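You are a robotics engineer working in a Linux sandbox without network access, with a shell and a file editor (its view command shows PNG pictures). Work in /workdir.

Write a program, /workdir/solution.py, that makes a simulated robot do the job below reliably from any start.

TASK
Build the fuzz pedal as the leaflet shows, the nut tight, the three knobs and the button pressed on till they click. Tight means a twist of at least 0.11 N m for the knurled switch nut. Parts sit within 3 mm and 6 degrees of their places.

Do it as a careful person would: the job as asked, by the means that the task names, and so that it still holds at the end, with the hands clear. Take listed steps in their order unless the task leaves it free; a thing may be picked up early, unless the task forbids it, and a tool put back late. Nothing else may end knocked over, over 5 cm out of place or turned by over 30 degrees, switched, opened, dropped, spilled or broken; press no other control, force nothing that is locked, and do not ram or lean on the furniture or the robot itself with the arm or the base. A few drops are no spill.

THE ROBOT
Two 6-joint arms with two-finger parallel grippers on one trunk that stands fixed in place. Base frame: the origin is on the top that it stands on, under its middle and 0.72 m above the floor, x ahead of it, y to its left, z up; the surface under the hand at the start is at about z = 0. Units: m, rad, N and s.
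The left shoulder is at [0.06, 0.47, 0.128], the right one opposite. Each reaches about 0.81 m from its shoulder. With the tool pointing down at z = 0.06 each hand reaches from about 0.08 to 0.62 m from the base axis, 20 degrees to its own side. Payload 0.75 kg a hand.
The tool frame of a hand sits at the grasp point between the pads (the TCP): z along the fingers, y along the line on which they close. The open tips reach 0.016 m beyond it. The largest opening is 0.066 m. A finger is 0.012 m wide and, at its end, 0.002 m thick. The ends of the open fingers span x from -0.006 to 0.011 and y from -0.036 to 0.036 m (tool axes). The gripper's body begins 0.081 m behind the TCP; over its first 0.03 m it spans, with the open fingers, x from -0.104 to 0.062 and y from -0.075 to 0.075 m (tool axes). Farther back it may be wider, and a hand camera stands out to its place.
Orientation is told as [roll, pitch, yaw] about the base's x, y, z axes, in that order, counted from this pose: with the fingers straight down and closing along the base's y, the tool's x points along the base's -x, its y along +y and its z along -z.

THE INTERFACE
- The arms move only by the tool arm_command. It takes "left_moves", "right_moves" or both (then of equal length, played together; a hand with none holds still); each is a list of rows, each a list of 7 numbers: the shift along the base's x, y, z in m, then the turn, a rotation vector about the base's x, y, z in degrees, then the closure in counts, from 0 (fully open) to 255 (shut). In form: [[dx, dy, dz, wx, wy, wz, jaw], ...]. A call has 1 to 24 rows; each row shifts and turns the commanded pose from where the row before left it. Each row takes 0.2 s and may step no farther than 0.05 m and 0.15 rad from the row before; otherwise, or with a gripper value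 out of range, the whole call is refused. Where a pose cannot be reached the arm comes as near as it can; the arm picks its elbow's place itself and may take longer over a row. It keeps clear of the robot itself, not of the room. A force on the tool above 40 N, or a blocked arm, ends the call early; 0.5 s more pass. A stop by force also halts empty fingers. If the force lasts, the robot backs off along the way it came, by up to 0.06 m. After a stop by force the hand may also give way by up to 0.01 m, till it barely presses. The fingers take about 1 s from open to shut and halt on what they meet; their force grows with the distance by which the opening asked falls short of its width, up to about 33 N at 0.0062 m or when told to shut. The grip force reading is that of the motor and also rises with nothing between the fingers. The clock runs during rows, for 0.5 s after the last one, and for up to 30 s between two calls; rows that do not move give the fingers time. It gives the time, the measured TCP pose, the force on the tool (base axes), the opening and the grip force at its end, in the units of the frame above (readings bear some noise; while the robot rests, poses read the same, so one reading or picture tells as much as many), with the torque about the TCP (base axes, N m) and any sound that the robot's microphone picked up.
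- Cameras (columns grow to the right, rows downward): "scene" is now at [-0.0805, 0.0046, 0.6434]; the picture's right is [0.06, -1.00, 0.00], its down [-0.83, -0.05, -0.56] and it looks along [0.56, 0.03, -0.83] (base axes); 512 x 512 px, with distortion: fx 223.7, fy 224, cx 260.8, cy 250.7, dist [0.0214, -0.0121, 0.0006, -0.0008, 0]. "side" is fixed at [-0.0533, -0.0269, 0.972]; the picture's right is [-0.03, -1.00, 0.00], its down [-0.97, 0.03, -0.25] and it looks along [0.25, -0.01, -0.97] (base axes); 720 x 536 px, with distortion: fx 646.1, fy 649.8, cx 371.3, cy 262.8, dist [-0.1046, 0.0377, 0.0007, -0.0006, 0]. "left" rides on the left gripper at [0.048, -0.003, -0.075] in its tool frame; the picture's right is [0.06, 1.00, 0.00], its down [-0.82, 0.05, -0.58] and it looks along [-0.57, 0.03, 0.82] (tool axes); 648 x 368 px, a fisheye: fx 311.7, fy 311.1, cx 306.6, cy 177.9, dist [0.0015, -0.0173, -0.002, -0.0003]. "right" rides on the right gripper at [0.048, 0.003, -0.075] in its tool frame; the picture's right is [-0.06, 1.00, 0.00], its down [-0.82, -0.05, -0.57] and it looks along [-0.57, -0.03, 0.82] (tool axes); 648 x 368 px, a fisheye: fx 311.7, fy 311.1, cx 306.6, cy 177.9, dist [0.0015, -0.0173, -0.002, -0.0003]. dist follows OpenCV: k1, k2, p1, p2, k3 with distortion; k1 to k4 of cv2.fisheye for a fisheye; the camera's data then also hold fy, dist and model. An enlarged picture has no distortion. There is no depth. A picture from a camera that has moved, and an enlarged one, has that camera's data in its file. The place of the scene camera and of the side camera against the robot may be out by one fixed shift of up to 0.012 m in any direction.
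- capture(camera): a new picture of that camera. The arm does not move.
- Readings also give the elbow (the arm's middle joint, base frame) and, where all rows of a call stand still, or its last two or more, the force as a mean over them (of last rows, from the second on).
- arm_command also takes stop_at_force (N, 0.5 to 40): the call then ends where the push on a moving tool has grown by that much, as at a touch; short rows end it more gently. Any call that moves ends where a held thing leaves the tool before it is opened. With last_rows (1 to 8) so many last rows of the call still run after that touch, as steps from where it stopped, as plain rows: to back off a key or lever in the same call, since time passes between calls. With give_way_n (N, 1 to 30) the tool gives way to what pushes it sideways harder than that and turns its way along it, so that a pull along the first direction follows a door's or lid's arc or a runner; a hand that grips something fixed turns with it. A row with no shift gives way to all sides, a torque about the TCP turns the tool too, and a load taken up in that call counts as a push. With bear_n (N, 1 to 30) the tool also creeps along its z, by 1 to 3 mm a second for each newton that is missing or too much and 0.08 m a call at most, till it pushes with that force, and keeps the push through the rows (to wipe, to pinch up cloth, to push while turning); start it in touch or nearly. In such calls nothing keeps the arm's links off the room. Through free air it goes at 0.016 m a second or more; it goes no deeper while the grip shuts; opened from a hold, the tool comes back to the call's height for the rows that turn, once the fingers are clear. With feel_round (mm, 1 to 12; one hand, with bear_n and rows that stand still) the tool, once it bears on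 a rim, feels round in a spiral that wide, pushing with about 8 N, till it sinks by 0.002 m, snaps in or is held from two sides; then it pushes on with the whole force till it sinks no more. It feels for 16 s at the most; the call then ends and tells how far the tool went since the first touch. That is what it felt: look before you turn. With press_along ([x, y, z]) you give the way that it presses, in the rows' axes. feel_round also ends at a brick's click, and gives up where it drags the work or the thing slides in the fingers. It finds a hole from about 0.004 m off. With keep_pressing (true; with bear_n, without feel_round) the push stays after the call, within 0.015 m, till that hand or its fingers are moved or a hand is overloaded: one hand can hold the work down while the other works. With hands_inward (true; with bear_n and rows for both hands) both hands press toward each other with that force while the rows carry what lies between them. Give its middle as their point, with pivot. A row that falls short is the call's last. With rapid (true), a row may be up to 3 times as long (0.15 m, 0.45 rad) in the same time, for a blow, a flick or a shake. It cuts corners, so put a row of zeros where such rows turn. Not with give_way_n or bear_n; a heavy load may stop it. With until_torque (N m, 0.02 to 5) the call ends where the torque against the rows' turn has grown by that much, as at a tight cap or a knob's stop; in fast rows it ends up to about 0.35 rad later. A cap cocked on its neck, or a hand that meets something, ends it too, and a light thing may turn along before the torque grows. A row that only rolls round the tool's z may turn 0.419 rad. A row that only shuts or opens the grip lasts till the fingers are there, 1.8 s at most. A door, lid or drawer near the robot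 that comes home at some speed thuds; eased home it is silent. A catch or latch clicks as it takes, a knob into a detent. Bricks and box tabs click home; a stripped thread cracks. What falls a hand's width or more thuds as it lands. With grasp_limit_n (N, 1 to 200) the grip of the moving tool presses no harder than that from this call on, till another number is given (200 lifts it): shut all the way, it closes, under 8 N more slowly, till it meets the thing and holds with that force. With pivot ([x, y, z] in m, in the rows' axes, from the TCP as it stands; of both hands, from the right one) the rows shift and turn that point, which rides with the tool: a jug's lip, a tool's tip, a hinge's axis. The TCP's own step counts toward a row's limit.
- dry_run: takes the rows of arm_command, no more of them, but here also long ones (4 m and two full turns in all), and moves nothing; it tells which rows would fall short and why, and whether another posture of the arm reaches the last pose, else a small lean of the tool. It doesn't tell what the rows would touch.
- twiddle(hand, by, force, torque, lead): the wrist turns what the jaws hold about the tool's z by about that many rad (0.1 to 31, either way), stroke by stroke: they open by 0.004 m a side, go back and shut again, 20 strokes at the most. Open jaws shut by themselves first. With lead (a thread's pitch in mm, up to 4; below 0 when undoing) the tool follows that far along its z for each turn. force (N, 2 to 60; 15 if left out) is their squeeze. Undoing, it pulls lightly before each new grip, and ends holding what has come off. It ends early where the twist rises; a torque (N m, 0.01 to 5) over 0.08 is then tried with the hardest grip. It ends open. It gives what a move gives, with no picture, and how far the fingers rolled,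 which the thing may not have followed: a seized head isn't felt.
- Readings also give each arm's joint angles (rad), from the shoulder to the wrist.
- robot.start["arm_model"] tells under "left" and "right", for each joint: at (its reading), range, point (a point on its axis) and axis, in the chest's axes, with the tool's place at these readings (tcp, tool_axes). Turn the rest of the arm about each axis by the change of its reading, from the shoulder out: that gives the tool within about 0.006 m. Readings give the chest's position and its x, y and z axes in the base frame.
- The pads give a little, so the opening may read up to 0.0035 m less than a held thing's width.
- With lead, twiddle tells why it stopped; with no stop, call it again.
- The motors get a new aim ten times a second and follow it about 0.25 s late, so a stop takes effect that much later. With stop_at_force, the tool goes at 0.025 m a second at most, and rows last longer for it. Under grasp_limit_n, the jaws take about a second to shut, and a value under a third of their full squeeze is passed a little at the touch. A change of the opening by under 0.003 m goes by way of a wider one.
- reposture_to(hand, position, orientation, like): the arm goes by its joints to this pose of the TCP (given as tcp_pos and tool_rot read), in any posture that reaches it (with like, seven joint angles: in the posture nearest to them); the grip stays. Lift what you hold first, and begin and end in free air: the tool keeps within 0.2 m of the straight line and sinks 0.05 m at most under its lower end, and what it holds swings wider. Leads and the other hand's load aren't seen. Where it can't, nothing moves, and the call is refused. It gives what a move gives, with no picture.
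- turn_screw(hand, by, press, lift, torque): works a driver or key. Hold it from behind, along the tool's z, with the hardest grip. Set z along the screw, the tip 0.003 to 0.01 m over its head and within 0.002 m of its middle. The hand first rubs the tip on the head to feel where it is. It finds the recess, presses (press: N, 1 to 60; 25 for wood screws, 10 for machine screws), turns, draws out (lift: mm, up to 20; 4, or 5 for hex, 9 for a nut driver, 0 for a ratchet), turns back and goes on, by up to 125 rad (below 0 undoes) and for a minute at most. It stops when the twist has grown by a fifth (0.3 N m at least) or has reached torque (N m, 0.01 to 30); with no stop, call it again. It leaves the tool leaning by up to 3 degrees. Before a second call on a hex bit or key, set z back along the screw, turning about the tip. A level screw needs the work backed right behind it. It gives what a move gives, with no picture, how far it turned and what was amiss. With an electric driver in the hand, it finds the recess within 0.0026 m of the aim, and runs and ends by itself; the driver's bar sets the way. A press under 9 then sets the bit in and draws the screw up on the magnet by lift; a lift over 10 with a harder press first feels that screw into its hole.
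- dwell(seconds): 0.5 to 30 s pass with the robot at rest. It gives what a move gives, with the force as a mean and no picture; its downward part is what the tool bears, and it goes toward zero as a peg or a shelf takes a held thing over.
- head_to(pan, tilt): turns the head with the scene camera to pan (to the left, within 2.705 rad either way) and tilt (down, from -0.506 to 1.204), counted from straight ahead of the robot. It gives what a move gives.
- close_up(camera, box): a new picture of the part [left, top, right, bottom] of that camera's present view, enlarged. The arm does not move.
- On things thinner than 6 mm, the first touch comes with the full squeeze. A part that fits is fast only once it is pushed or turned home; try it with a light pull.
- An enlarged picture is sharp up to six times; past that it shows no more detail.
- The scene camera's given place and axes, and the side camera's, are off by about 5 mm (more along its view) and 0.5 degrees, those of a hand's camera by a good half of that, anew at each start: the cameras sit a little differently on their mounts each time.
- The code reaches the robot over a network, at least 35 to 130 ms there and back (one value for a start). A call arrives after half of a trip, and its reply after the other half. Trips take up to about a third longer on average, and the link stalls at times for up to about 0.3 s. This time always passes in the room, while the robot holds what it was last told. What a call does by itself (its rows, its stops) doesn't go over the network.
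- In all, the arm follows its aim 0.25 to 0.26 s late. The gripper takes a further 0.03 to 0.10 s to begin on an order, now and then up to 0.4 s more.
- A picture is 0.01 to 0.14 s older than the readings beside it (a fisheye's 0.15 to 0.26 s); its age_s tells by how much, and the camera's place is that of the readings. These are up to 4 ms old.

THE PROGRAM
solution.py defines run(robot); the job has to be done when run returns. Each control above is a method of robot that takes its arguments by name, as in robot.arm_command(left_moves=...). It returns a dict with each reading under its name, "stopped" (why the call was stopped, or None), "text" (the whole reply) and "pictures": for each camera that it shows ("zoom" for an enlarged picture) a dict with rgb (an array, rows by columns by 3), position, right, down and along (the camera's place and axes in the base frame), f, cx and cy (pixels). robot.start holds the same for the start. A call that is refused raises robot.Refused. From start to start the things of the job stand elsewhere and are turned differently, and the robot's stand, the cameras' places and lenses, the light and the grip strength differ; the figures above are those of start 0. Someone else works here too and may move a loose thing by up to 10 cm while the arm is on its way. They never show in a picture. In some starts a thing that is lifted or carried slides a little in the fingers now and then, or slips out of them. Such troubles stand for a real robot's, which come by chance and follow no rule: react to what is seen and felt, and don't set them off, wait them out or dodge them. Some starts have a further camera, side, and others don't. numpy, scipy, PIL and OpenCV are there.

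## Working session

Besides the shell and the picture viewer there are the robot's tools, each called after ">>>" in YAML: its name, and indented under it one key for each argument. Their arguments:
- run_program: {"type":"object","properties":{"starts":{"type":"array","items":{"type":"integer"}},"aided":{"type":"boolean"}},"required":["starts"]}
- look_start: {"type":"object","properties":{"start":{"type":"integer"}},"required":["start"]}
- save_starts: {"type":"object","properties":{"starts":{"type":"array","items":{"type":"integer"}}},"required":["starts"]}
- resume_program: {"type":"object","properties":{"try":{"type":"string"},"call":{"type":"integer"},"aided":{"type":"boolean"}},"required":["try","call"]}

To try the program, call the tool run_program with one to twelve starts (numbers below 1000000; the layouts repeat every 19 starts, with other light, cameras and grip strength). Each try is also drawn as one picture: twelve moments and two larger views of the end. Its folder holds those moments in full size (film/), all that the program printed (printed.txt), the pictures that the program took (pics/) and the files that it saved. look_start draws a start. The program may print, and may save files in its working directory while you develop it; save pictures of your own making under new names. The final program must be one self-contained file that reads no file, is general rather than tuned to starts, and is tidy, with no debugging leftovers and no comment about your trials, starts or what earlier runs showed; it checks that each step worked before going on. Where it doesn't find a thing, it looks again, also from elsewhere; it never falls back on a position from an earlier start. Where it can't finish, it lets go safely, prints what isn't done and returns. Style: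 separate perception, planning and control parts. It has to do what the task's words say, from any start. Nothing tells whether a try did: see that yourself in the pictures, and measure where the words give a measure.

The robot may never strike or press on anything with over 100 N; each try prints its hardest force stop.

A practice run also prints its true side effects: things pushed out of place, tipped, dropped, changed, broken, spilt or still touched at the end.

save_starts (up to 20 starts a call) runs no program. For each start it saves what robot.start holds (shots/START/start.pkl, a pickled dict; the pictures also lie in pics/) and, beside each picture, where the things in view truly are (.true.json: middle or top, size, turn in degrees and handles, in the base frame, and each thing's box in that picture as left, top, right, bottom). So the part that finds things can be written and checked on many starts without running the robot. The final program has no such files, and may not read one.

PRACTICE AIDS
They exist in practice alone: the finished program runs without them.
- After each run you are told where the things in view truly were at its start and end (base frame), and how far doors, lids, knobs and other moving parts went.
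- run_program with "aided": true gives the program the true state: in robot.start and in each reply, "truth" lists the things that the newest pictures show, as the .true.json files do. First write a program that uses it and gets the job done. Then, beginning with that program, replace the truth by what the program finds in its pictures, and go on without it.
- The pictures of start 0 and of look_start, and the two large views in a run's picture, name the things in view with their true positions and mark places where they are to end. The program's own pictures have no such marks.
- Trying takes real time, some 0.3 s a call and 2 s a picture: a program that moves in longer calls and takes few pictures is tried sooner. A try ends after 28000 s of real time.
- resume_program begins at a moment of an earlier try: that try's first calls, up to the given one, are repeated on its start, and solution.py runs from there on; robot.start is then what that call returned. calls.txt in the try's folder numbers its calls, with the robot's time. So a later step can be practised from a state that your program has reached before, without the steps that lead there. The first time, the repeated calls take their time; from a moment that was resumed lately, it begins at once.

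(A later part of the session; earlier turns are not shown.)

```bash
cd /workdir && sed -n 1,340p src/80_steps*
```

```text
# ======================================================================================
# Control: the job
# ======================================================================================

class Job:
    """Builds the pedal one small step at a time, each chosen from what is now believed."""

    PITCH = 1.0 * MM        # of the switch's thread
    ROUND_NUT = 34          # mm, the opening with which the fingers come down round the nut

    def __init__(self, robot):
        self.robot, self.belief = robot, Belief()
        self.arms = {hand: Arm(robot, self.belief, hand) for hand in HANDS}
        self.arm = self.arms["left"]        # the arm at work; the other one is parked
        self.survey = None
        self.done, self.failed_grasps = set(), {name: [] for name in PARTS}
        self.survey_due = False             # whether the table is not as it was last seen
        self.has_bearings = False           # whether it is known how the arms truly stand
        self.nut_ways = []                  # the last estimates of how far the nut has still to go down
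        self.short_strokes = 0              # how many strokes running have found the nut fast
        self.bearing = 16                   # N, with which the pedal is held down while the nut is tightened
        fixtures = {"post": (pillar((40, 30, 700)), (0, 0, 0)), "post's foot": (pillar((48, 0, 30)), (0, 0, 0))}
        for hand, arm in self.arms.items():
            shoulder = arm.chain.points[0] * (1, 1, 0)
            fixtures[hand + " foot"] = pillar((115, 0, 20), (80, 20, 190)), shoulder
            fixtures[hand + " guard"] = pillar((135, 0, 20), (93, 20, 190)), shoulder     # the robot keeps out of this
        for name, (shape, place) in fixtures.items():
            self.belief.shapes[name] = shape
            self.belief.place(name, None, pose(place), spread(0.1 * MM, 0.01 * DEG))

    def remaining(self):
        return [name for name in PARTS if name not in self.done]

    def build(self):
        """Go on till the pedal is built or one part has taken too many steps."""
        troubles, steps, troubled = 0, 0, False
        while self.remaining() and steps < 16:
            name = self.remaining()[0]
            try:
                if troubled:
                    self.recover(troubles)
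                troubled = False
                self.advance(name)
            except (Trouble, self.robot.Refused) as trouble:
                print(f"{trouble}; trying again")
                troubles, troubled = troubles + 1, True
            troubles, steps = (0, 0) if name in self.done else (troubles, steps + 1)

    def let_go(self):
        """Set down whatever is still held, and take the hand away."""
        arm = self.arm
        for _ in range(3):
            try:
                self.get_clear()
                if arm.load:
                    self.set_down(arm.load, self.as_it_hangs(arm.load), anyhow=True)
                self.park(arm)
                return
            except (Trouble, self.robot.Refused) as trouble:
                print(trouble)

    def advance(self, name):
        """Do whatever the next part now needs."""
        if self.survey is None:
            self.clear_view()
            self.take_stock()
        elif self.arm.load:
            self.deliver(self.arm.load)
        elif not self.has_bearings:
            self.get_bearings()
        elif name not in self.belief.shapes or "base" not in self.belief.shapes:
            self.search(name if "base" in self.belief.shapes else "base")
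        elif name == "base":
            self.prepare_base()
        elif self.belief.parent[name] != "base":
            self.pick(name)
        elif name == "nut":
            self.screw_nut()
        elif name in CLICKING:
            self.press_home(name)

    # ---- keeping track of things

    def park(self, arm):
        arm.travel(pose((0.27, (1 if arm.hand == "left" else -1) * 0.44, 0.2), DOWN))

    def clear_view(self):
        """From the start: draw each hand back, away from what hangs over the table, and park it."""
        Survey(self.robot, self.belief).find_microphone(np.arange(0.36, 0.53, 0.04), 25, least=0.21)
        for hand, arm in self.arms.items():
            side = 1 if hand == "left" else -1
            arm.edge_away()
            _, y, z = arm.tool[:3, 3]
            if side * y < 0.33:
                arm.travel(pose((0.2, side * min(side * y, 0.3), z), DOWN))
                arm.travel(pose((0.2, side * 0.3, 0.2), DOWN))
            self.park(arm)

    def take_stock(self):
        """Find the whole table anew, forgetting what was learnt of how the arms stand."""
        belief, mistaken = self.belief, self.survey.mistaken if self.survey else []
        for hand, arm in self.arms.items():
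            belief.add_arm(hand, arm.chain, arm.angles)
        for name in PARTS:
            if belief.parent.get(name) is None:
                belief.shapes.pop(name, None)
        self.survey, self.has_bearings, self.survey_due = Survey(self.robot, belief, mistaken), False, False
        table = self.survey.table_map()
        self.survey.furnish(table)
        self.survey.update(table)

    def get_bearings(self):
        """Each hand looks at a large thing, which shows how the arm truly stands, provided that the thing lay still."""
        belief, seen = self.belief, set()
        marks = [name for name in ("base", "board", "battery", "shell") if name in belief.shapes and belief.parent[name] is None]
        for hand in HANDS if marks else ():
            stances = [(*self.lookout(name, {hand: 2 * marks.index(name)}), name) for name in marks]
            cost, _, tool, name = min(stances, key=lambda entry: entry[0])
            if cost < 50:
                self.use(hand).travel(tool)
                self.look_over(name)
                seen.add(name)
        self.park(self.arm)
        self.survey.update(self.survey.table_map())
        self.has_bearings = True
        if seen & self.survey.rough:
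            self.take_stock()

    def lookout(self, name, handicaps):
        """The cost, hand and tool pose of the handiest stance for a look at a part."""
        middle = apply(self.belief.pose(name), self.belief.shapes[name].middle()) + 0.012 * EZ
        return choose_stance(self.belief, lookouts(middle), FULL_OPENING, handicaps)

    def look_over(self, name):
        """Look at a large part that lies on the table, or at the pedal."""
        if name == "base" and "shell" in self.belief.riders("base"):
            self.find_pedal("button")
            self.survey.rough.discard("base")
        else:
            self.inspect(name)
        if name == "base" and tilt_of(self.belief.pose("base")) < 7 * DEG:
            self.lies_flat("base")

    def use(self, hand):
        if self.arm.hand != hand:
            self.park(self.arm)
        self.arm = self.arms[hand]
        return self.arm

    def forget(self, name, why):
        """Give up the believed place of a part; returns the trouble to raise."""
        self.belief.attach(name, None)
        self.belief.shapes.pop(name, None)
        self.done.discard(name)
        return Trouble(f"the {PARTS[name].label} {why}")

    def get_clear(self):
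        """Lift the hand off the work, with the part if it still holds one."""
        arm = self.arm
        arm.ease()
        if arm.load and arm.width < arm.held_width - 5:
            print(self.forget(arm.load, "has left the fingers"))
        if not arm.load:
            arm.set_jaws(min(max(arm.opening, arm.width + 8), FULL_OPENING))
        if arm.tool[2, 3] < 0.12:
            arm.withdraw(0.05 * EZ)

    def recover(self, troubles):
        """After any trouble: get the hand clear and survey the table again; after several, doubt everything."""
        if self.survey is None:
            return
        self.get_clear()
        if (troubles % 3 == 0 or not self.has_bearings) and not self.arm.load:
            self.park(self.arm)
            self.take_stock()
        elif self.survey_due or not self.arm.load:
            self.park(self.arm)
            self.survey.update(self.survey.table_map())
            self.survey_due = False
        if "base" in self.belief.shapes and "shell" not in self.done and self.base_lies_badly():
            self.done.discard("base")

    def search(self, name):
        """Look for a part with each hand's camera in turn."""
        self.survey.mistaken.clear()
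        stations = (0.25, 0.45, 30), (0.3, 0.25, 45), (0.2, 0.08, 45), (0.2, 0.15, 135), (0.22, 0.25, 170)
        for hand, (x, y, turn) in itertools.product(sorted(HANDS, key=self.handicaps(1).get), stations):
            arm = self.use(hand)
            arm.travel(ready_pose(hand, x, y, 0.17, turn))
            u, v = arm.camera.centre
            view = arm.camera.close_up([u - 200, 0, u + 200, v + 25])       # the part that the fingers leave free
            self.survey.update(TableMap([view], self.belief.pose(arm.camera.name)), arm.camera.name)
            if name in self.belief.shapes:
                return
        raise Trouble(f"the {PARTS[name].label} is nowhere to be seen")

    def inspect(self, name):
        """Look at a loose part from close by."""
        camera = self.arm.camera
        if camera.finger_sightings < 2:
            camera.find_fingers()
        if name in self.survey.rough or not camera.look(name):
            if not camera.recognise(name):
                self.survey.mistaken.append((name, self.belief.pose(name)[:3, 3] * (1, 1, 0)))
                raise self.forget(name, "is not where it was seen")
            self.survey.rough.discard(name)

    def watch(self, name):
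        """Look at a part that the hand holds, nears or has just let go, which may have shifted; returns whether it was seen."""
        arm = self.arm
        if arm.camera.look(name, (spread(0.5 * MM, 1.5 * DEG), spread(3 * MM, 8 * DEG))):
            return True
        return name == arm.load and arm.camera.find_among(name, swung(arm.tool, self.belief.pose(name)))

    def watch_pedal(self, name):
        """Look at what shows where a part belongs on the pedal, which may have been pushed."""
        belief, camera = self.belief, self.arm.camera
        covered = belief.parent.get("shell") == "base"
        for loose in ("shell", "board") if covered else ():
            belief.loosen(loose, sliding(0.2))
        outside = "shell" if covered else "board" if name == "shell" else "base"
        seen = camera.look(outside, (sliding(1), sliding(6), spread(4 * MM, 4 * DEG)), "base")
        if covered and not seen:
            seen = camera.find_among("shell", turned_about_switch(belief.pose("shell")), "base")
        if outside != "base":
            inside = camera.look("board" if name in SHAFTS else "switch", [sliding(0.2 if seen else 2)], "base")
            seen = seen or (inside and not covered)
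        return seen

    def find_pedal(self, name):
        if not self.watch_pedal(name):
            self.belief.shapes.pop("base")
            self.survey_due = True
            raise Trouble("the pedal is not where it was seen")

    def lies_flat(self, name, under=None, height=0.0):
        information = np.diag(np.array([0, 0, 1 / (0.4 * MM), 1 / (0.2 * DEG), 1 / (0.2 * DEG), 0]) ** 2)
        self.belief.observe(name, under, shifted(levelled(self.belief.pose(name, under)), height * EZ), information)

    # ---- taking and setting down

    def base_lies_badly(self):
        belief = self.belief
        cost = place_cost(belief, Room(belief, ["base", *belief.riders("base")]), "base", belief.pose("base"))[0]
        return tilt_of(belief.pose("base")) > 7 * DEG or (cost > 2 and cost > free_places(belief, "base", 1)[0].cost + 2.5)

    def prepare_base(self):
        """Leave the base where it is if both hands can work on it there, else take it up."""
        belief = self.belief
        if self.base_lies_badly():
            self.pick("base")
            return
        for hand in sorted(HANDS, key=self.handicaps(1).get):
            cost, _, tool = self.lookout("base", {hand: 0})
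            if cost < 10:
                self.use(hand).travel(tool)
                self.look_over("base")
                if self.base_lies_badly():
                    return
        belief.shapes["switch"] = switch_shape(Shape(0.8))
        belief.place("switch", "base", pose(), spread(0.05 * MM, 0.05 * DEG))
        self.done.add("base")

    def seat(self, name):
        """Where a part belongs."""
        if name in SHAFTS:
            return self.belief.pose("board") @ inverse(seat_of("board")) @ seat_of(name)
        return self.belief.pose("base") @ seat_of(name)

    def goals(self, name):
        """Where a part may be set down: its seat if its turn has come, or else a place on the mat for a new grip."""
        if name == "base":
            return free_places(self.belief, name, 12)
        part, tilt = PARTS[name], tilt_of(self.belief.pose(name))
        goals = []
        if name == self.remaining()[0] and "base" in self.belief.shapes and tilt < 40 * DEG:
            any_turn = part.round or (name in SHAFTS and name in self.survey.rough)
            seat = shifted(self.seat(name), (name in RINGS) * part.stops[-1][0] * MM * EZ)
            goals += [Goal(frame, 0, True) for frame in spun(seat, range(0, 360, 15) if any_turn else (0,))]
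        for place in free_places(self.belief, name, 2):
            turned = spun(place.frame, range(0, 360, 180 if name in LARGE else 45))
            goals += [Goal(frame, 7 + place.cost) for frame in turned]
            if tilt > 110 * DEG:        # it is turned back in two goes, by way of its side
                sides = [resting(name, 90), resting(name, -90)] if name in LARGE else spun(resting(name, 90), range(0, 360, 45))
                goals += [Goal(frame @ side, 12 + place.cost) for frame in turned for side in sides]
        return goals

    def handicaps(self, other_hand_cost):
        return {hand: other_hand_cost * (hand != self.arm.hand) for hand in HANDS}

    def plan_grasp(self, name, other_hand_cost):
        return choose_grasp(self.belief, name, self.goals(name), self.handicaps(other_hand_cost), self.failed_grasps[name])

    def pick(self, name):
        belief = self.belief
        grasp = self.plan_grasp(name, 0.2)
        for _ in range(2):
            if grasp is None:
                _, hand, *tools = self.lookout(name, self.handicaps(0.2))
            else:
                hand, tools = grasp.hand, [backed(belief.pose(name) @ grasp.tool, back) for back in (0.075, 0.06, 0.045)]
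            self.use(hand).opening = FULL_OPENING if grasp is None else grasp.opening
            with self.trying(name, grasp):
                self.arm.travel(*tools)
                self.inspect(name)
                if name not in ("base", *CLICKING) and name == self.remaining()[0] and self.take_as_placed(name):
                    return
                grasp = self.plan_grasp(name, 2.0)
                if grasp is None:
                    raise self.forget(name, "cannot be taken as it seems to lie")
            if grasp.hand == hand:
                break
        with self.trying(name, grasp):
            self.take(name, grasp)

    @contextlib.contextmanager
    def trying(self, name, grasp):
        """Remember a grasp as one to avoid if trouble comes of it."""
        try:
            yield
        except Trouble:
            self.failed_grasps[name] += [grasp] if grasp else []
            raise

    def take(self, name, grasp):
        arm, belief = self.use(grasp.hand), self.belief
        planned = belief.pose(name) @ grasp.tool

        def tool(back):
            change = offset(planned, belief.pose(name) @ grasp.tool)
            if np.linalg.norm(change[:3]) > 0.025 or np.linalg.norm(change[3:]) > 25 * DEG:
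                raise Trouble(f"the {PARTS[name].label} does not lie as it seemed to")
            return backed(belief.pose(name) @ grasp.tool, back)

        arm.opening = grasp.opening
        clear = 0.024 - apply(inverse(grasp.tool), belief.shapes[name].corners())[:, 2].min()
        arm.travel(tool(clear + 0.01))
        self.inspect(name)
        arm.settle(tool(clear), 1.2 * MM, 4 * MM, 1.5 * DEG)
        arm.glide(tool(0.002))
```

```bash
cd /workdir && sed -n 341,700p src/80_steps*; cat tools/harness.py; cat tools/sol.sh tools/drop.sh build.sh tools/lg.sh tools/sum.sh tools/off.py
```

```text
        self.watch(name)
        arm.settle(tool(0), 1.0 * MM, 1.3 * MM, 1.2 * DEG, tries=5)
        arm.set_jaws(0)
        if abs(arm.width - grasp.width + 1) > 3.5:
            arm.opening = grasp.opening
            raise self.forget(name, "is not well between the fingers")
        arm.held_width = arm.width
        belief.attach(name, arm.hand)
        belief.loosen(name, spread(1.0 * MM, 3 * DEG))
        arm.withdraw(0.04 * EZ)

    def deliver(self, name):
        """Take the carried part to its seat or, where this grip does not allow that, to a free place."""
        arm, belief = self.arm, self.belief
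        if arm.width < arm.held_width - 5:
            raise Trouble(f"the {PARTS[name].label} is slipping")
        goals = self.goals(name) if self.watch(name) else []
        goal = choose_goal(Room(belief), belief.true_chain(arm.hand), belief.pose(arm.hand, name), round(arm.width), goals, {})[1]
        if goal is None:
            self.set_down(name, self.as_it_hangs(name))
        elif goal.is_seat:
            self.insert(name, yaw_of(inverse(self.seat(name)) @ goal.frame))
        else:
            self.set_down(name, goal.frame)

    def as_it_hangs(self, name):
        """The pose in which the carried part, or a fingertip, meets the mat at a free place under an upright hand."""
        tool = pose(free_places(self.belief, name, 1)[0].frame[:3, 3], ready_pose(self.arm.hand)[:3, :3])
        lowest = apply(tool, self.arm.balls()[:, :3])[:, 2].min()
        return shifted(tool, -lowest * EZ) @ self.belief.pose(name, self.arm.hand)

    def holding_at(self, frame, height):
        """The tool pose that holds the carried part this high over a pose."""
        return shifted(frame, height * EZ) @ inverse(self.belief.pose(self.arm.load, self.arm.hand))

    def height_over(self, frame):
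        return self.belief.pose(self.arm.load)[2, 3] - frame[2, 3]

    def lower(self, frame, lowest):
        """Bring the carried part down in short steps, to this height or a click; returns False if it is held up."""
        arm, clicks, stalls = self.arm, self.arm.clicks, 0
        for _ in range(16):
            height = self.height_over(frame)
            if height < lowest + 1 * MM or arm.clicks > clicks:
                return True
            if stalls > 1:
                break
            arm.glide(self.holding_at(frame, max(height - 3.5 * MM, lowest - 0.5 * MM)))
            stalls += (height - self.height_over(frame) < 2 * MM) * int(max(arm.push, 0) / arm.TOUCH)
        return False

    def release(self, name, parent):
        arm = self.arm
        arm.ease()
        arm.set_jaws(min(arm.width + 7, FULL_OPENING))
        self.belief.attach(name, parent)
        arm.withdraw(-0.045 * arm.tool[:3, 2])

    def set_down(self, name, frame, anyhow=False):
        self.arm.travel(self.holding_at(frame, 0.035))
        self.watch(name)
        self.arm.glide(self.holding_at(frame, 0.01))
        self.lower(frame, -0.015)
        if self.height_over(frame) > 8 * MM and not anyhow:
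            self.survey_due = True
            raise Trouble(f"something lies where the {PARTS[name].label} was to go")
        self.release(name, None)
        self.belief.loosen(name, spread(2 * MM, 5 * DEG))
        self.belief.shapes[name] = plain_shape(name)
        self.survey.rough.add(name)
        self.inspect(name)

    # ---- fitting

    def insert(self, name, turn):
        """Line the carried part up over its seat, turned so about its axis, and lower it home."""
        arm, part = self.arm, PARTS[name]

        def seat():
            return self.seat(name) @ pose(rotation=rot(turn * EZ))

        first = part.stops[0][0] * MM
        hover = self.holding_at(seat(), max(first + 0.016, 0.07 - part.seat[2] * MM))
        if name == "shell":     # from straight above it would hide the pedal from the camera
            aside = 0.075 * hover[:3, 1] * np.sign(hover[:2, 1] @ (arm.chain.points[0] - hover[:3, 3])[:2])
            arm.travel(*(shifted(hover, side * aside + rise * EZ) for rise in (0, 0.025) for side in (1, -1)))
        else:
            arm.travel(hover)
        self.find_pedal(name)
        self.watch(name)
        if name == "shell":
            arm.travel(self.holding_at(seat(), 0.066))
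        clicks, self.nut_ways = arm.clicks, []
        for _ in range(4):
            arm.glide(self.holding_at(seat(), first + 0.002))
            if all(self.line_up(name, seat, *stop) for stop in np.array(part.stops) * MM) and self.bring_home(name, seat):
                self.release(name, "base")
                self.check_seat(name, arm.clicks > clicks)
                return
            arm.withdraw((first + 0.014 - self.height_over(seat())) * EZ)
            self.check_hold(name, seat)
        raise Trouble(f"the {part.label} does not go on")

    def check_hold(self, name, seat):
        self.watch_pedal(name)
        if not self.watch(name) or lean_cost(self.holding_at(seat(), 0)) > 4:
            raise Trouble(f"the {PARTS[name].label} has shifted in the fingers")

    def line_up(self, name, seat, height, tolerance):
        """Hold the carried part this high over its seat, as both are seen from there; returns False if it is held up."""
        if not self.lower(seat(), height + 1 * MM):
            return False
        for _ in range(1 if tolerance > 0.5 * MM else 4):
            self.check_hold(name, seat)
            if self.arm.settle(self.holding_at(seat(), height), tolerance, 2 * MM, 1.2 * DEG, tries=6):
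                break
        return True

    def bring_home(self, name, seat):
        """Lower the lined-up part, feeling round where it is held up; returns whether it may be let go."""
        arm, clicks = self.arm, self.arm.clicks
        if name in RINGS:
            return True
        if not self.lower(seat(), 4 * MM) and name in ("shell", *CLICKING):
            arm.bear(8, feel_round=3)
        if arm.clicks == clicks:
            if not self.watch(name) or tilt_of(self.belief.pose(name, "base")) > 5 * DEG:
                return False        # it has caught on something and tips in the fingers
            self.lower(seat(), -8 * MM)
        if name == "shell" and self.watch(name) and self.height_over(seat()) > 2 * MM:
            arm.bear(8, feel_round=2)       # it stands on one of the base's ribs
        if arm.clicks == clicks and name in CLICKING and self.height_over(seat()) < 5 * MM:
            arm.bear(12)
        allowed = (1.5 if name == "battery" else 2.5) * MM
        return arm.clicks > clicks or (self.watch(name) and self.height_over(seat()) < allowed)

    def misfit(self, name):
        """How far a part is beside its seat, above it, and turned from it."""
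        between = inverse(self.seat(name)) @ self.belief.pose(name)
        angle = tilt_of(between) if PARTS[name].round else np.linalg.norm(rotvec(between[:3, :3]))
        return np.hypot(*between[:2, 3]), between[2, 3], angle

    def take_as_placed(self, name):
        """Count a part to the pedal if it sits as it should, short of screwing or pressing it home."""
        aside, above, angle = self.misfit(name)
        allowed = {"nut": 7.5, **dict.fromkeys(CLICKING, 5)}.get(name, 1.8) * MM
        sits = aside < 2.6 * MM and -3 * MM < above < allowed and angle < (8 if PARTS[name].round else 4) * DEG
        self.belief.attach(name, "base" if sits else None)
        if sits and name not in ("nut", *CLICKING):
            self.lies_flat(name, "base", PARTS[name].seat[2] * MM)
            self.done.add(name)
        return sits

    def check_seat(self, name, clicked):
        """See whether a part that was let go sits as it should; if not, it counts as loose again."""
        belief = self.belief
        self.watch_pedal(name)
        if name in RINGS:
            sink = belief.pose(name)[2, 3] - self.seat(name)[2, 3] - (0.0055 if name == "nut" else 0)
            belief.restate(name, inverse(belief.pose(name)) @ shifted(belief.pose(name), -sink * EZ))
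            belief.loosen(name, spread(np.array([1, 1, 4]) * MM, 4 * DEG))
        seen = self.watch(name) or (name in RINGS and self.arm.camera.find_among(name, cocked(belief.pose("base"))))
        if clicked and name in CLICKING and self.misfit(name)[1] < 2.5 * MM:
            self.done.add(name)
        elif not seen:
            raise self.forget(name, "is not to be seen on the pedal")
        elif not self.take_as_placed(name):
            print(f"the {PARTS[name].label} does not sit right; taking it up again")

    def upright_tool(self, name, height):
        """The hand that best stands upright on a part's axis with its pads at this height over the seat, and its pose."""
        tools = spun(shifted(self.seat(name), height * EZ) @ pose(rotation=DOWN), range(0, 360, 30))
        return choose_stance(self.belief, [tool @ pose(-PADS) for tool in tools], self.ROUND_NUT * (name == "nut"),
                             self.handicaps(0.5), [name, "base", "switch"])[1:]

    def press_home(self, name):
        """Press on a knob or the button with the shut fingertips till it clicks."""
        hand, tool = self.upright_tool(name, PARTS[name].shape.bounds()[1][2] + 0.005)
        arm = self.use(hand)
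        arm.opening = 2
        arm.travel(backed(tool, 0.025))
        self.find_pedal(name)
        hand, tool = self.upright_tool(name, PARTS[name].shape.bounds()[1][2] + 0.005)
        arm.settle(backed(tool, 0.005))
        clicks = arm.clicks
        for force in (8, 15, 25):
            if arm.clicks == clicks:
                arm.send([], still=12, bear_n=force)
        arm.opening = 40
        arm.withdraw(0.035 * EZ)
        self.find_pedal(name)
        if arm.clicks > clicks or (self.watch(name) and self.misfit(name)[1] < 1.2 * MM):
            self.done.add(name)
        else:
            self.belief.attach(name, None)

    # ---- the nut

    def nut_stance(self, height):
        """The tool pose, at the present turn of the hand, this far over a grip on the nut."""
        place = np.r_[self.seat("nut")[:2, 3], self.belief.pose("nut")[2, 3] + 0.018 + height]
        return pose(place, rot(yaw_of(self.arm.tool @ pose(rotation=DOWN)) * EZ) @ DOWN)

    def take_nut(self):
        """From above the nut, wind the wrist back and grip it; returns how high it stands over its seat."""
        arm, belief = self.arm, self.belief
        arm.wind_back()
        self.find_pedal("nut")
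        belief.loosen("nut", spread(np.array([0, 0, 1]) * MM, 0))
        if not self.watch("nut"):
            raise Trouble("the nut is not to be seen")
        if self.misfit("nut")[1] < 6.5 * MM:    # it is round the bush
            centred = seat_of("nut") @ pose(rotation=rot(yaw_of(belief.local["nut"]) * EZ))
            belief.observe("nut", "base", centred, np.diag(np.array([1, 1, 0, 0, 0, 0]) / (0.2 * MM) ** 2))
        arm.settle(self.nut_stance(0.01), 2 * MM, 8 * MM, 2 * DEG)
        arm.glide(self.nut_stance(0.001))
        self.watch("nut")
        arm.settle(self.nut_stance(0), 0.8 * MM, 1.0 * MM, 1.0 * DEG, tries=6)
        arm.set_jaws(0)
        if not self.grips_nut():
            raise Trouble("the nut is not well between the fingers")
        return self.misfit("nut")[1]

    def grips_nut(self):
        return abs(self.arm.width - PARTS["nut"].grips[0].width + 1.5) < 2.5

    def leave_nut(self):
        """Open the fingers and lift them over the nut."""
        arm = self.arm
        arm.ease()
        arm.set_jaws(self.ROUND_NUT)
        arm.glide(shifted(arm.tool, 0.014 * EZ))

    def screw_nut(self):
        """Run the nut down its thread and tighten it.

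        Rubbing can pass for the twist of a tight nut, and the gap under it is too fine to go by
        alone. So it counts as tight only when it has been given more turns than the gap had room
        for and has then held fast in three strokes running, or has been given far more.
        """
        hand, tool = self.upright_tool("nut", 0.016)
        arm = self.use(hand)
        arm.opening = self.ROUND_NUT
        arm.travel(backed(tool, 0.025))
        for _ in range(20):
            gap = self.take_nut()
            if gap > 1.5 * MM or not self.nut_ways:
                self.nut_ways = [*self.nut_ways[-2:], gap]
            way = np.median(self.nut_ways)
            if way > 1.0 * MM:
                angle = min(5.4, 2 * np.pi * (way - 0.3 * MM) / self.PITCH)
                arm.roll(angle, bear_n=3)
            else:
                angle = self.tighten()
            self.nut_ways = [way - self.PITCH * angle / (2 * np.pi) for way in self.nut_ways]
            self.short_strokes = self.short_strokes + 1 if angle < 1.6 else 0
            self.leave_nut()
            if np.median(self.nut_ways) < (-0.6 if self.short_strokes >= 3 else -1.6) * MM:
                self.done.add("nut")
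                arm.withdraw(0.03 * EZ)
                self.find_pedal("nut")
                return
        raise Trouble("the nut does not run down")

    def tighten(self):
        """One stroke in short steps, bearing down so that the pedal stays put; returns its angle.

        It ends early where the twist stays high, the pads roll off the nut or the pedal turns along.
        """
        arm, step = self.arm, 0.3
        bearing = {"bear_n": self.bearing, "keep_pressing": True, "press_along": arm.square_push().tolist()}
        arm.send([], still=8, **bearing)
        twists = [0.0]
        while len(twists) < 15:
            before = arm.tool
            stopped = arm.roll(step, 0.06, **bearing)
            twists.append(arm.torque[2])
            walked = len(twists) > 2 and np.hypot(*(arm.tool - before)[:2, 3]) > 2 * MM
            lasting = np.mean(twists[-2:])
            if stopped or walked or not self.grips_nut() or lasting > 0.34:
                break
            if lasting > 0.15 and arm.camera.turn_of("shell") > 8 * DEG:
                self.bearing = min(self.bearing + 4, 28)
                break
        if self.grips_nut():
            arm.send([], still=3, bear_n=2, press_along=bearing["press_along"])
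        return step * (len(twists) - 1)


def run(robot):
    job = Job(robot)
    try:
        job.build()
    except (Trouble, robot.Refused) as trouble:
        print(trouble)
    finally:
        job.let_go()
    left_over = [PARTS[name].label for name in job.remaining()]
    print("not done: " + ", ".join(left_over) if left_over else "the pedal is built")
"""Dev-only: logging, overlays, checkpoints."""
import sys, os, pickle, time, traceback; sys.path.insert(0,'/workdir'); sys.path.insert(0,'/workdir/tools')
import lib
from lib import *
from viz import overlay
np.set_printoptions(linewidth=200,suppress=True,precision=2)
TRUE={'base':'pedal base','battery':'block battery','board':'circuit board','shell':'pedal shell','washer':'nylon washer','nut':'knurled switch nut','button':'footswitch button','red':'red pedal knob','cream':'cream pedal knob','blue':'blue pedal knob'}
LOG=open('log.txt','w'); os.makedirs('ov',exist_ok=True)
def log(*a): print(f'[{P.n}]',*a,file=LOG,flush=True)
class Proxy:
    n=0; truth={}; t=0
    def bind(s,robot): s.r=robot; s.start=robot.start; s.Refused=robot.Refused; s.note(robot.start); return s
    def note(s,r):
        s.t=r.get('t',s.t)
        for t in r.get('truth') or []:
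            if isinstance(t,dict):
                o=s.truth.get(t['name']); s.truth[t['name']]=t
                if o and t['name'] not in TRUE.values() and (np.abs(np.subtract(o['centre'],t['centre'])).max()>.0015 or abs((o['yaw']-t['yaw']+180)%360-180)>1.5): log('!! moved',t['name'],o['centre'],o['yaw'],'->',t['centre'],t['yaw'])
    def __getattr__(s,k):
        if k.startswith('__') or k in('r','start','Refused'): raise AttributeError(k)
        def call(**kw):
            r=getattr(s.r,k)(**kw); s.n+=1; s.note(r)
            if k not in('close_up','capture'):
                h=kw.get('hand') or ('left' if 'left_moves' in kw else 'right'); rows=kw.get(h+'_moves')
                o={a:b for a,b in kw.items() if not a.endswith('moves')}
                extra=[l for l in r['text'].split('\n') if l.strip() and not l.startswith(('t:','left_','right_','chest','head pan','left joints','right joints'))]
                log(f"t={r['t']:.0f}",k if k!='arm_command' else '',h[0],len(rows or ()),(np.sum(rows,0)[:3]*1000).round(1) if rows else '',o or '','p',(np.array(r[h+'_tcp_pos'])*1000).round(1),'F',r[h+'_force'],'Tz',r[h+'_torque'][2],'w',round(r[h+'_gripper_width']*1000,1),r[h+'_finger_force'],r['stopped'] or '',' | '.join(extra)[:400])
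            return r
        return call
    def __reduce__(s): return (getP,())
P=Proxy()
def getP(): return P
def mmdeg(e): return np.r_[e[:3]/MM,e[3:]/DEG].round(1)
_fit=HandCamera.fit; _look=HandCamera.look; ITEMS=[]
def fit(self,view,name,*a,**k):
    t=time.time(); prior=self.belief.pose(name,self.name); sd=np.sqrt(np.diag(self.belief.doubt(name,self.name))); bl=self.blockers(name); f=_fit(self,view,name,*a,**k)
    log('   fit',name,f'{f.score:.2f} {f.support:.0f} chi {self.surprise(name,f):.0f} f{view.f:.0f}','innov',mmdeg(offset(prior,f.seen)),'sd',mmdeg(sd),f'{time.time()-t:.1f}s')
    if ITEMS and ITEMS[0][0] is not view: ITEMS.clear()
    ITEMS.append((view,self.belief.shapes[name],f.seen,bl,f'{name} {f.score:.2f}'))
    cv2.imwrite(f'ov/{P.n:03d}.jpg',overlay(view,[i[1:4] for i in ITEMS],text=f'{P.n} '+' '.join(i[4] for i in ITEMS)))
    return f
HandCamera.fit=fit
_cg=lib.choose_grasp
def cg(belief,name,*a,**k):
    t=time.time(); g=_cg(belief,name,*a,**k)
    log("   grasp",name,None if g is None else (g.hand,f"cost {g.cost:.1f} open {g.opening:.0f} z in part",g.tool[:3,2].round(2),"cam side",(belief.pose(name)@g.tool)[:2,0].round(1)),f"{time.time()-t:.1f}s"); return g
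lib.choose_grasp=cg
MOVES=[]; _send=Arm.send
def send(self,aims,still=0,sense=np.zeros(6),**o):
    rec=dict(h=self.hand,q0=self.angles.copy(),a0=self.aim.copy(),aims=np.array(aims),still=still,o=o,load=self.load,sag=self.friction.sag.copy(),drag=self.friction.drag.copy(),n=P.n)
    try:
        n=self.load
        if n in DROP and len(aims)>3 and not o and self.opening==0:
            DROP[n]-=1
            if DROP[n]<0: del DROP[n]; return drop(self,aims)
        return _send(self,aims,still,sense,**o)
    finally:
        rec.update(q1=self.angles.copy(),F=self.force,T=self.torque,push=self.push,stop=self.reply['stopped']); pickle.dump(rec,MOVEF); MOVEF.flush()
        if self.push>2: log(f'   push {self.push:.1f}')
DROP={}; RNG=np.random.default_rng()
def drop(arm,aims):
    k=int(RNG.integers(len(aims)//2,len(aims))); n=arm.load; fr=[arm.chain.forward(a) for a in (arm.aim,*aims)]
    op=255*(1-min(arm.width+6,66)/66)
    rows=[[*(b[:3,3]-a[:3,3]).tolist(),*(rotvec(b[:3,:3]@a[:3,:3].T)/DEG).tolist(),255.0 if i<k-2 else float(op)] for i,(a,b) in enumerate(zip(fr,fr[1:]))]+[[0.0]*6+[float(op)]]*3+[[0.0]*6+[255.0]]
    arm.note(P.arm_command(**{arm.hand+'_moves':rows})); arm.aim=aims[-1]
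    P.capture(camera='scene'); t=P.truth[TRUE[n]]; log('!! DROP',n,'from z',round(fr[k][2,3]*1000),t['centre'],'tilt',t['tilt']); _print(f'[{P.n}] DROP',n,t['centre'],t['tilt'])
    return 'dropped'
MOVEF=open('moves.pkl','wb'); Arm.send=send
def checkpoint(job,tag,extra=None):
    st=P.start; P.start=None
    pickle.dump((job,extra,P.n),open(f'cp_{tag}.pkl','wb')); P.start=st; log('== checkpoint',tag); print('cp',tag,P.n)
def restore(run,tag):
    job,extra,P.n=pickle.load(open(f'/workdir/runs/{run}/cp_{tag}.pkl','rb')); return job,extra
def true_pose(name):
    t=P.truth[TRUE[name]]; T=pose(t['centre'],rot(EZ*t['yaw']*DEG)); return T@pose([-.001*(name=='battery'),0,-t['size'][2]/2]),t['tilt']
def fake_survey(job,names=None):
    P.head_to(pan=0.0,tilt=1.1); P.capture(camera='scene'); B=job.belief; rng=np.random.default_rng(0)
    for n in names or PARTS:
        if TRUE[n] not in P.truth: print('no truth',n); continue
        T,tilt=true_pose(n); B.shapes[n]=PARTS[n].shape; B.place(n,None,T,spread(3*MM,np.array([1+tilt,1+tilt,3])*DEG))
    if names: return
    ex=spread(.1*MM,.01*DEG)
    for n,k,sh in(('knob tray','knob board',tray_shape(170,130)),('case tray','case board',tray_shape(200,180))):
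        t=P.truth[k]; B.shapes[n]=sh; B.place(n,None,pose([*t['centre'][:2],0],rot(EZ*t['yaw']*DEG)),ex)
    B.shapes['mic']=pillar((33,215,350),(28,350,470)); B.place('mic',None,pose([*P.truth['boom microphone']['centre'][:2],0]),ex)
    B.shapes['leaflets']=leaflet_shape(); B.place('leaflets',None,pose([P.truth['pedal leaflet']['centre'][0]-.1,0,0]),ex)
def rel(job,n):
    B=job.belief; return mmdeg(offset(B.pose('base')@seat_of(n),B.pose(n)))
def true_rel(n):
    return mmdeg(offset(true_pose('base')[0]@seat_of(n),true_pose(n)[0])),true_pose(n)[1],P.truth[TRUE[n]]['foot_top_z']
def calib(job):
    B=job.belief
    for h in HANDS: log('   calib',h,'bias',(B.local[h+' bias']*1000).round(),'flange',mmdeg(offset(pose(),B.local[h])),'sd',mmdeg(np.sqrt(np.diag(B.covariance[B.block[h],B.block[h]]))),'cam',(B.local[h+' camera'][:3,3]*1000).round(1))
# ---- tracing of the job
def trace(cls,*names):
    for n in names:
        def mk(n,f):
            def g(self,*a,**k):
                log('>>',n,*[x for x in a if isinstance(x,str)]); r=f(self,*a,**k)
                if isinstance(r,(bool,np.bool_,float)): log('<<',n,r if isinstance(r,(bool,np.bool_)) else round(r*1000,2))
                return r
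            return g
        setattr(cls,n,mk(n,getattr(cls,n)))
trace(Job,'pick','deliver','set_down','insert','press_home','screw_nut','take_nut','tighten','recover','search','prepare_base','take_stock','get_bearings','clear_view')
trace(HandCamera,'recognise','find_among')
def wrapm(cls,n):
    def deco(h):
        f=getattr(cls,n); setattr(cls,n,lambda self,*a,**k:h(f,self,*a,**k))
    return deco
def tr(n):
    try: e,t,z=true_rel(n); return f'true {e} tilt {t}'
    except KeyError: return ''
@wrapm(Job,'lower')
def _(f,s,frame,lowest):
    n=s.arm.load; log('   lower from',mmdeg(offset(frame,s.belief.pose(n)))); r=f(s,frame,lowest); log('   lower to' if r else '   lower to HELD',round(lowest*1000,1),mmdeg(offset(frame,s.belief.pose(n)))); return r
@wrapm(Job,'line_up')
def _(f,s,n,seat,h,tol):
    r=f(s,n,seat,h,tol); log('   lined up',n,r,mmdeg(offset(seat(),s.belief.pose(n))),tr(n)); return r
@wrapm(Job,'tighten')
def _(f,s):
    r=f(s); log('== seat fast',r<1.6,round(r,1),'way',round(np.median(s.nut_ways)*1000,2),'bear',s.bearing,tr('nut')); return r
@wrapm(HandCamera,'colour_of')
def _(f,s,v,n,seen):
    r=f(s,v,n,seen); log('   colour',n,r); return r
@wrapm(Arm,'roll')
def _(f,s,*a,**k):
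    r=f(s,*a,**k)
    try: log('   roll',round(a[0],2),'Tz',s.torque[2],'nut',(P.truth[TRUE['nut']]['yaw']-P.truth[TRUE['base']]['yaw'])%360,'base',P.truth[TRUE['base']]['yaw'],P.truth[TRUE['base']]['centre'])
    except KeyError: pass
    return r
@wrapm(HandCamera,'turn_of')
def _(f,s,n):
    r=f(s,n); log('   turn of',n,round(r/DEG,1)); return r
@wrapm(Job,'check_seat')
def _(f,s,n,clicked):
    try: f(s,n,clicked)
    finally: log('== seat',n,'clicked',clicked,mmdeg(offset(s.seat(n),s.belief.pose(n))),tr(n),n in s.done)
@wrapm(Job,'advance')
def _(f,s,n):
    if STOP[0] and STOP[0](s,n): raise Abort
    st=P.start; P.start=None; pickle.dump((s,None,P.n),open(f'cp_{P.n}.pkl','wb')); P.start=st; log('== step',n,f't={P.t:.0f}')
    try: f(s,n)
    except Exception as e: log('!! trouble',repr(e)); raise
@wrapm(HandCamera,'any_way_round')
def _(f,s,view,n):
    t=time.time(); r=f(s,view,n); log('   any way',n,f'{r.score:.2f} tilt {tilt_of(s.belief.pose(s.name)@r.seen)/DEG:.0f} {time.time()-t:.1f}s')
    cv2.imwrite(f'ov/{P.n:03d}w.jpg',overlay(view,[(s.belief.shapes[n],r.seen,s.blockers(n))],text=f'{P.n} any {n} {r.score:.2f}')); return r
_pt=lib.pointer_turn
def pt(*a): r=_pt(*a); log('   pointer',np.round(r,2).tolist()); return r
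lib.pointer_turn=pt
@wrapm(Survey,'update')
def _(f,s,table,*a):
    pickle.dump(([(v.rgb,v.f,v.centre,v.frame) for v in table.views],table.camera),open(f'map_{P.n}.pkl','wb'))
    t=time.time(); f(s,table,*a); B=s.belief
    im=np.clip(np.exp(table.colour[...,2:]+np.dstack([table.colour[...,1],0*table.colour[...,0],table.colour[...,0]]))*100,0,255).astype(np.uint8)*table.known[...,None]
    im=np.ascontiguousarray(im[::-1,::-1]); out=[]
    for n in PARTS:
        if n in B.shapes:
            m=apply(B.pose(n),B.shapes[n].middle()); c=table.cells(m[None])[0]; cv2.putText(im,n,(int(1039-c[1]),int(639-c[0])),0,.45,(0,255,255),1)
            if TRUE[n] in P.truth: out.append(f"{n} {((m-P.truth[TRUE[n]]['centre'])*1000).round().astype(int)}")
        else: out.append(n+' MISSING')
    cv2.imwrite(f'ov/{P.n:03d}map.jpg',im); log('   survey',*out,f'{time.time()-t:.1f}s')
@wrapm(Survey,'find_microphone')
def _(f,s,d,margin,**k):
    sc=[]; sl=lib.slide
    def slide2(*a): r=sl(*a); sc.append(r[0]); return r
    lib.slide=slide2; t=time.time()
    try: f(s,d,margin,**k)
    finally: lib.slide=sl
    B=s.belief; log('   mic',f'{max(sc):.2f} median {np.median(sc):.2f}',(B.pose('microphone')[:2,3]*1000).round() if 'microphone' in B.shapes else None,'true',P.truth.get('boom microphone',{}).get('centre'),f'{time.time()-t:.1f}s')
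@wrapm(HandCamera,'fit_level')
def _(f,s,view,n):
    r=f(s,view,n); log('   level',n,f'{r.score:.2f} {r.support:.0f} merit {r.merit:.0f} tilt {tilt_of(s.belief.pose(s.name)@r.seen)/DEG:.0f}'); return r
STOP=[None]; LIMIT=[1100]
_print=print
SAID=[]
class Abort(BaseException): pass
def lprint(*a):
    a=[str(x).replace('; the commanded pose is now the measured one','').replace('; trying again','') for x in a]
    log('PRINT',*a)
    if 'was dropped' in a[0] or (LIMIT[0]>1100 and 'has left' in a[0]): return
    _print(f'[{P.n}]',*a); SAID.append(a[0][:40])
    if SAID.count(SAID[-1])>=5 or len(SAID)>20 or P.n>LIMIT[0]: raise Abort
lib.print=lprint
def patch(job):
    job.__dict__.setdefault('has_bearings',True)
def dev_run(robot,resume=None):
    P.bind(robot); t=time.time()
    try:
        if resume:
            job,_=restore(*resume); patch(job); job.build(); job.let_go(); print(job.remaining())
        else: lib.run(P)
    except Abort: print('dev abort')
    except Exception: print(traceback.format_exc()[-900:]); log(traceback.format_exc())
    print(f'calls {P.n} t {P.t:.0f} real {time.time()-t:.0f}')
#!/bin/bash
# sol.sh [run call]
cd /workdir; ./build.sh || exit 1
r=""; [ -n "$1" ] && r=", resume=('$(basename $(ls -d runs/$1* | head -1))', $2)"
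printf "import sys; sys.path.insert(0,'/workdir/tools')\nfrom harness import *\ndef run(robot): dev_run(robot$r)\n" > solution.py
#!/bin/bash
cd /workdir; ./build.sh || exit 1
cat > solution.py <<F
import sys; sys.path.insert(0,'/workdir/tools')
from harness import *
def run(robot):
    LIMIT[0]=1600
    for n in ${1:-PARTS}: DROP[n]=int(RNG.integers(0,3))
    dev_run(robot)
F
#!/bin/bash
cd /workdir; cat src/*.py > lib.py; python3 -c "import lib" && if [ "$1" = s ]; then cp lib.py solution.py; fi
#!/bin/bash
# lg.sh run [from to] : events only, or full log between calls
d=$(ls -d /workdir/runs/$1* | head -1)
if [ -z "$2" ]; then grep -E "== seat|PRINT|!!|any way|<< (take_nut|tighten)|lower to|grasp |>> (set_down|press_home|search)|pointer" $d/log.txt | cut -c1-170 | head -${N:-70}
else awk -v a=$2 -v b=$3 '{n=substr($1,2,length($1)-2)+0; if(n>=a&&n<=b)print}' $d/log.txt | sed -E 's/ +/ /g; s/\[ /[/g; s/ \]/]/g' | cut -c1-${W:-170}; fi
#!/bin/bash
# sum.sh run
for d in /workdir/runs/$1*; do echo "== $(basename $d)"; grep -aE "== seat fast|!! moved" $d/log.txt | sed 's/== seat fast//; s/ true.*\(\[.*\]\) tilt.*/ \1/; s/  */ /g' | cut -c1-130; grep -a "== step" $d/log.txt | awk '{printf "%s%s ", $1,substr($4,1,3)}'; echo; done
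"""Offline access to checkpoints."""
import sys,os,tempfile; sys.path.insert(0,'/workdir/tools'); os.chdir(tempfile.mkdtemp())
from harness import *
import glob
def cp(run,n):
    run=os.path.basename(glob.glob(f'/workdir/runs/{run}*')[0]); return restore(run,n)[0]
import json
def pic(run,n):
    d=glob.glob(f'/workdir/runs/{run}*')[0]
    k=sum('close_up' in l for l in open(d+'/calls.txt').read().split('\n')[:n])
    f=sorted(glob.glob(d+'/pics/*_zoom.json'))[k-1]; j=json.load(open(f)); j['rgb']=cv2.imread(f[:-4]+'png')[...,::-1].copy(); return View(j)
def stand(job,view):
    """put the nearer arm where the view was taken"""
    B=job.belief; best=None
    for h,a in job.arms.items():
        T=view.frame@inverse(a.camera.mount); q=a.chain.posture(T)
        if q is None: continue
        yield h,q
```

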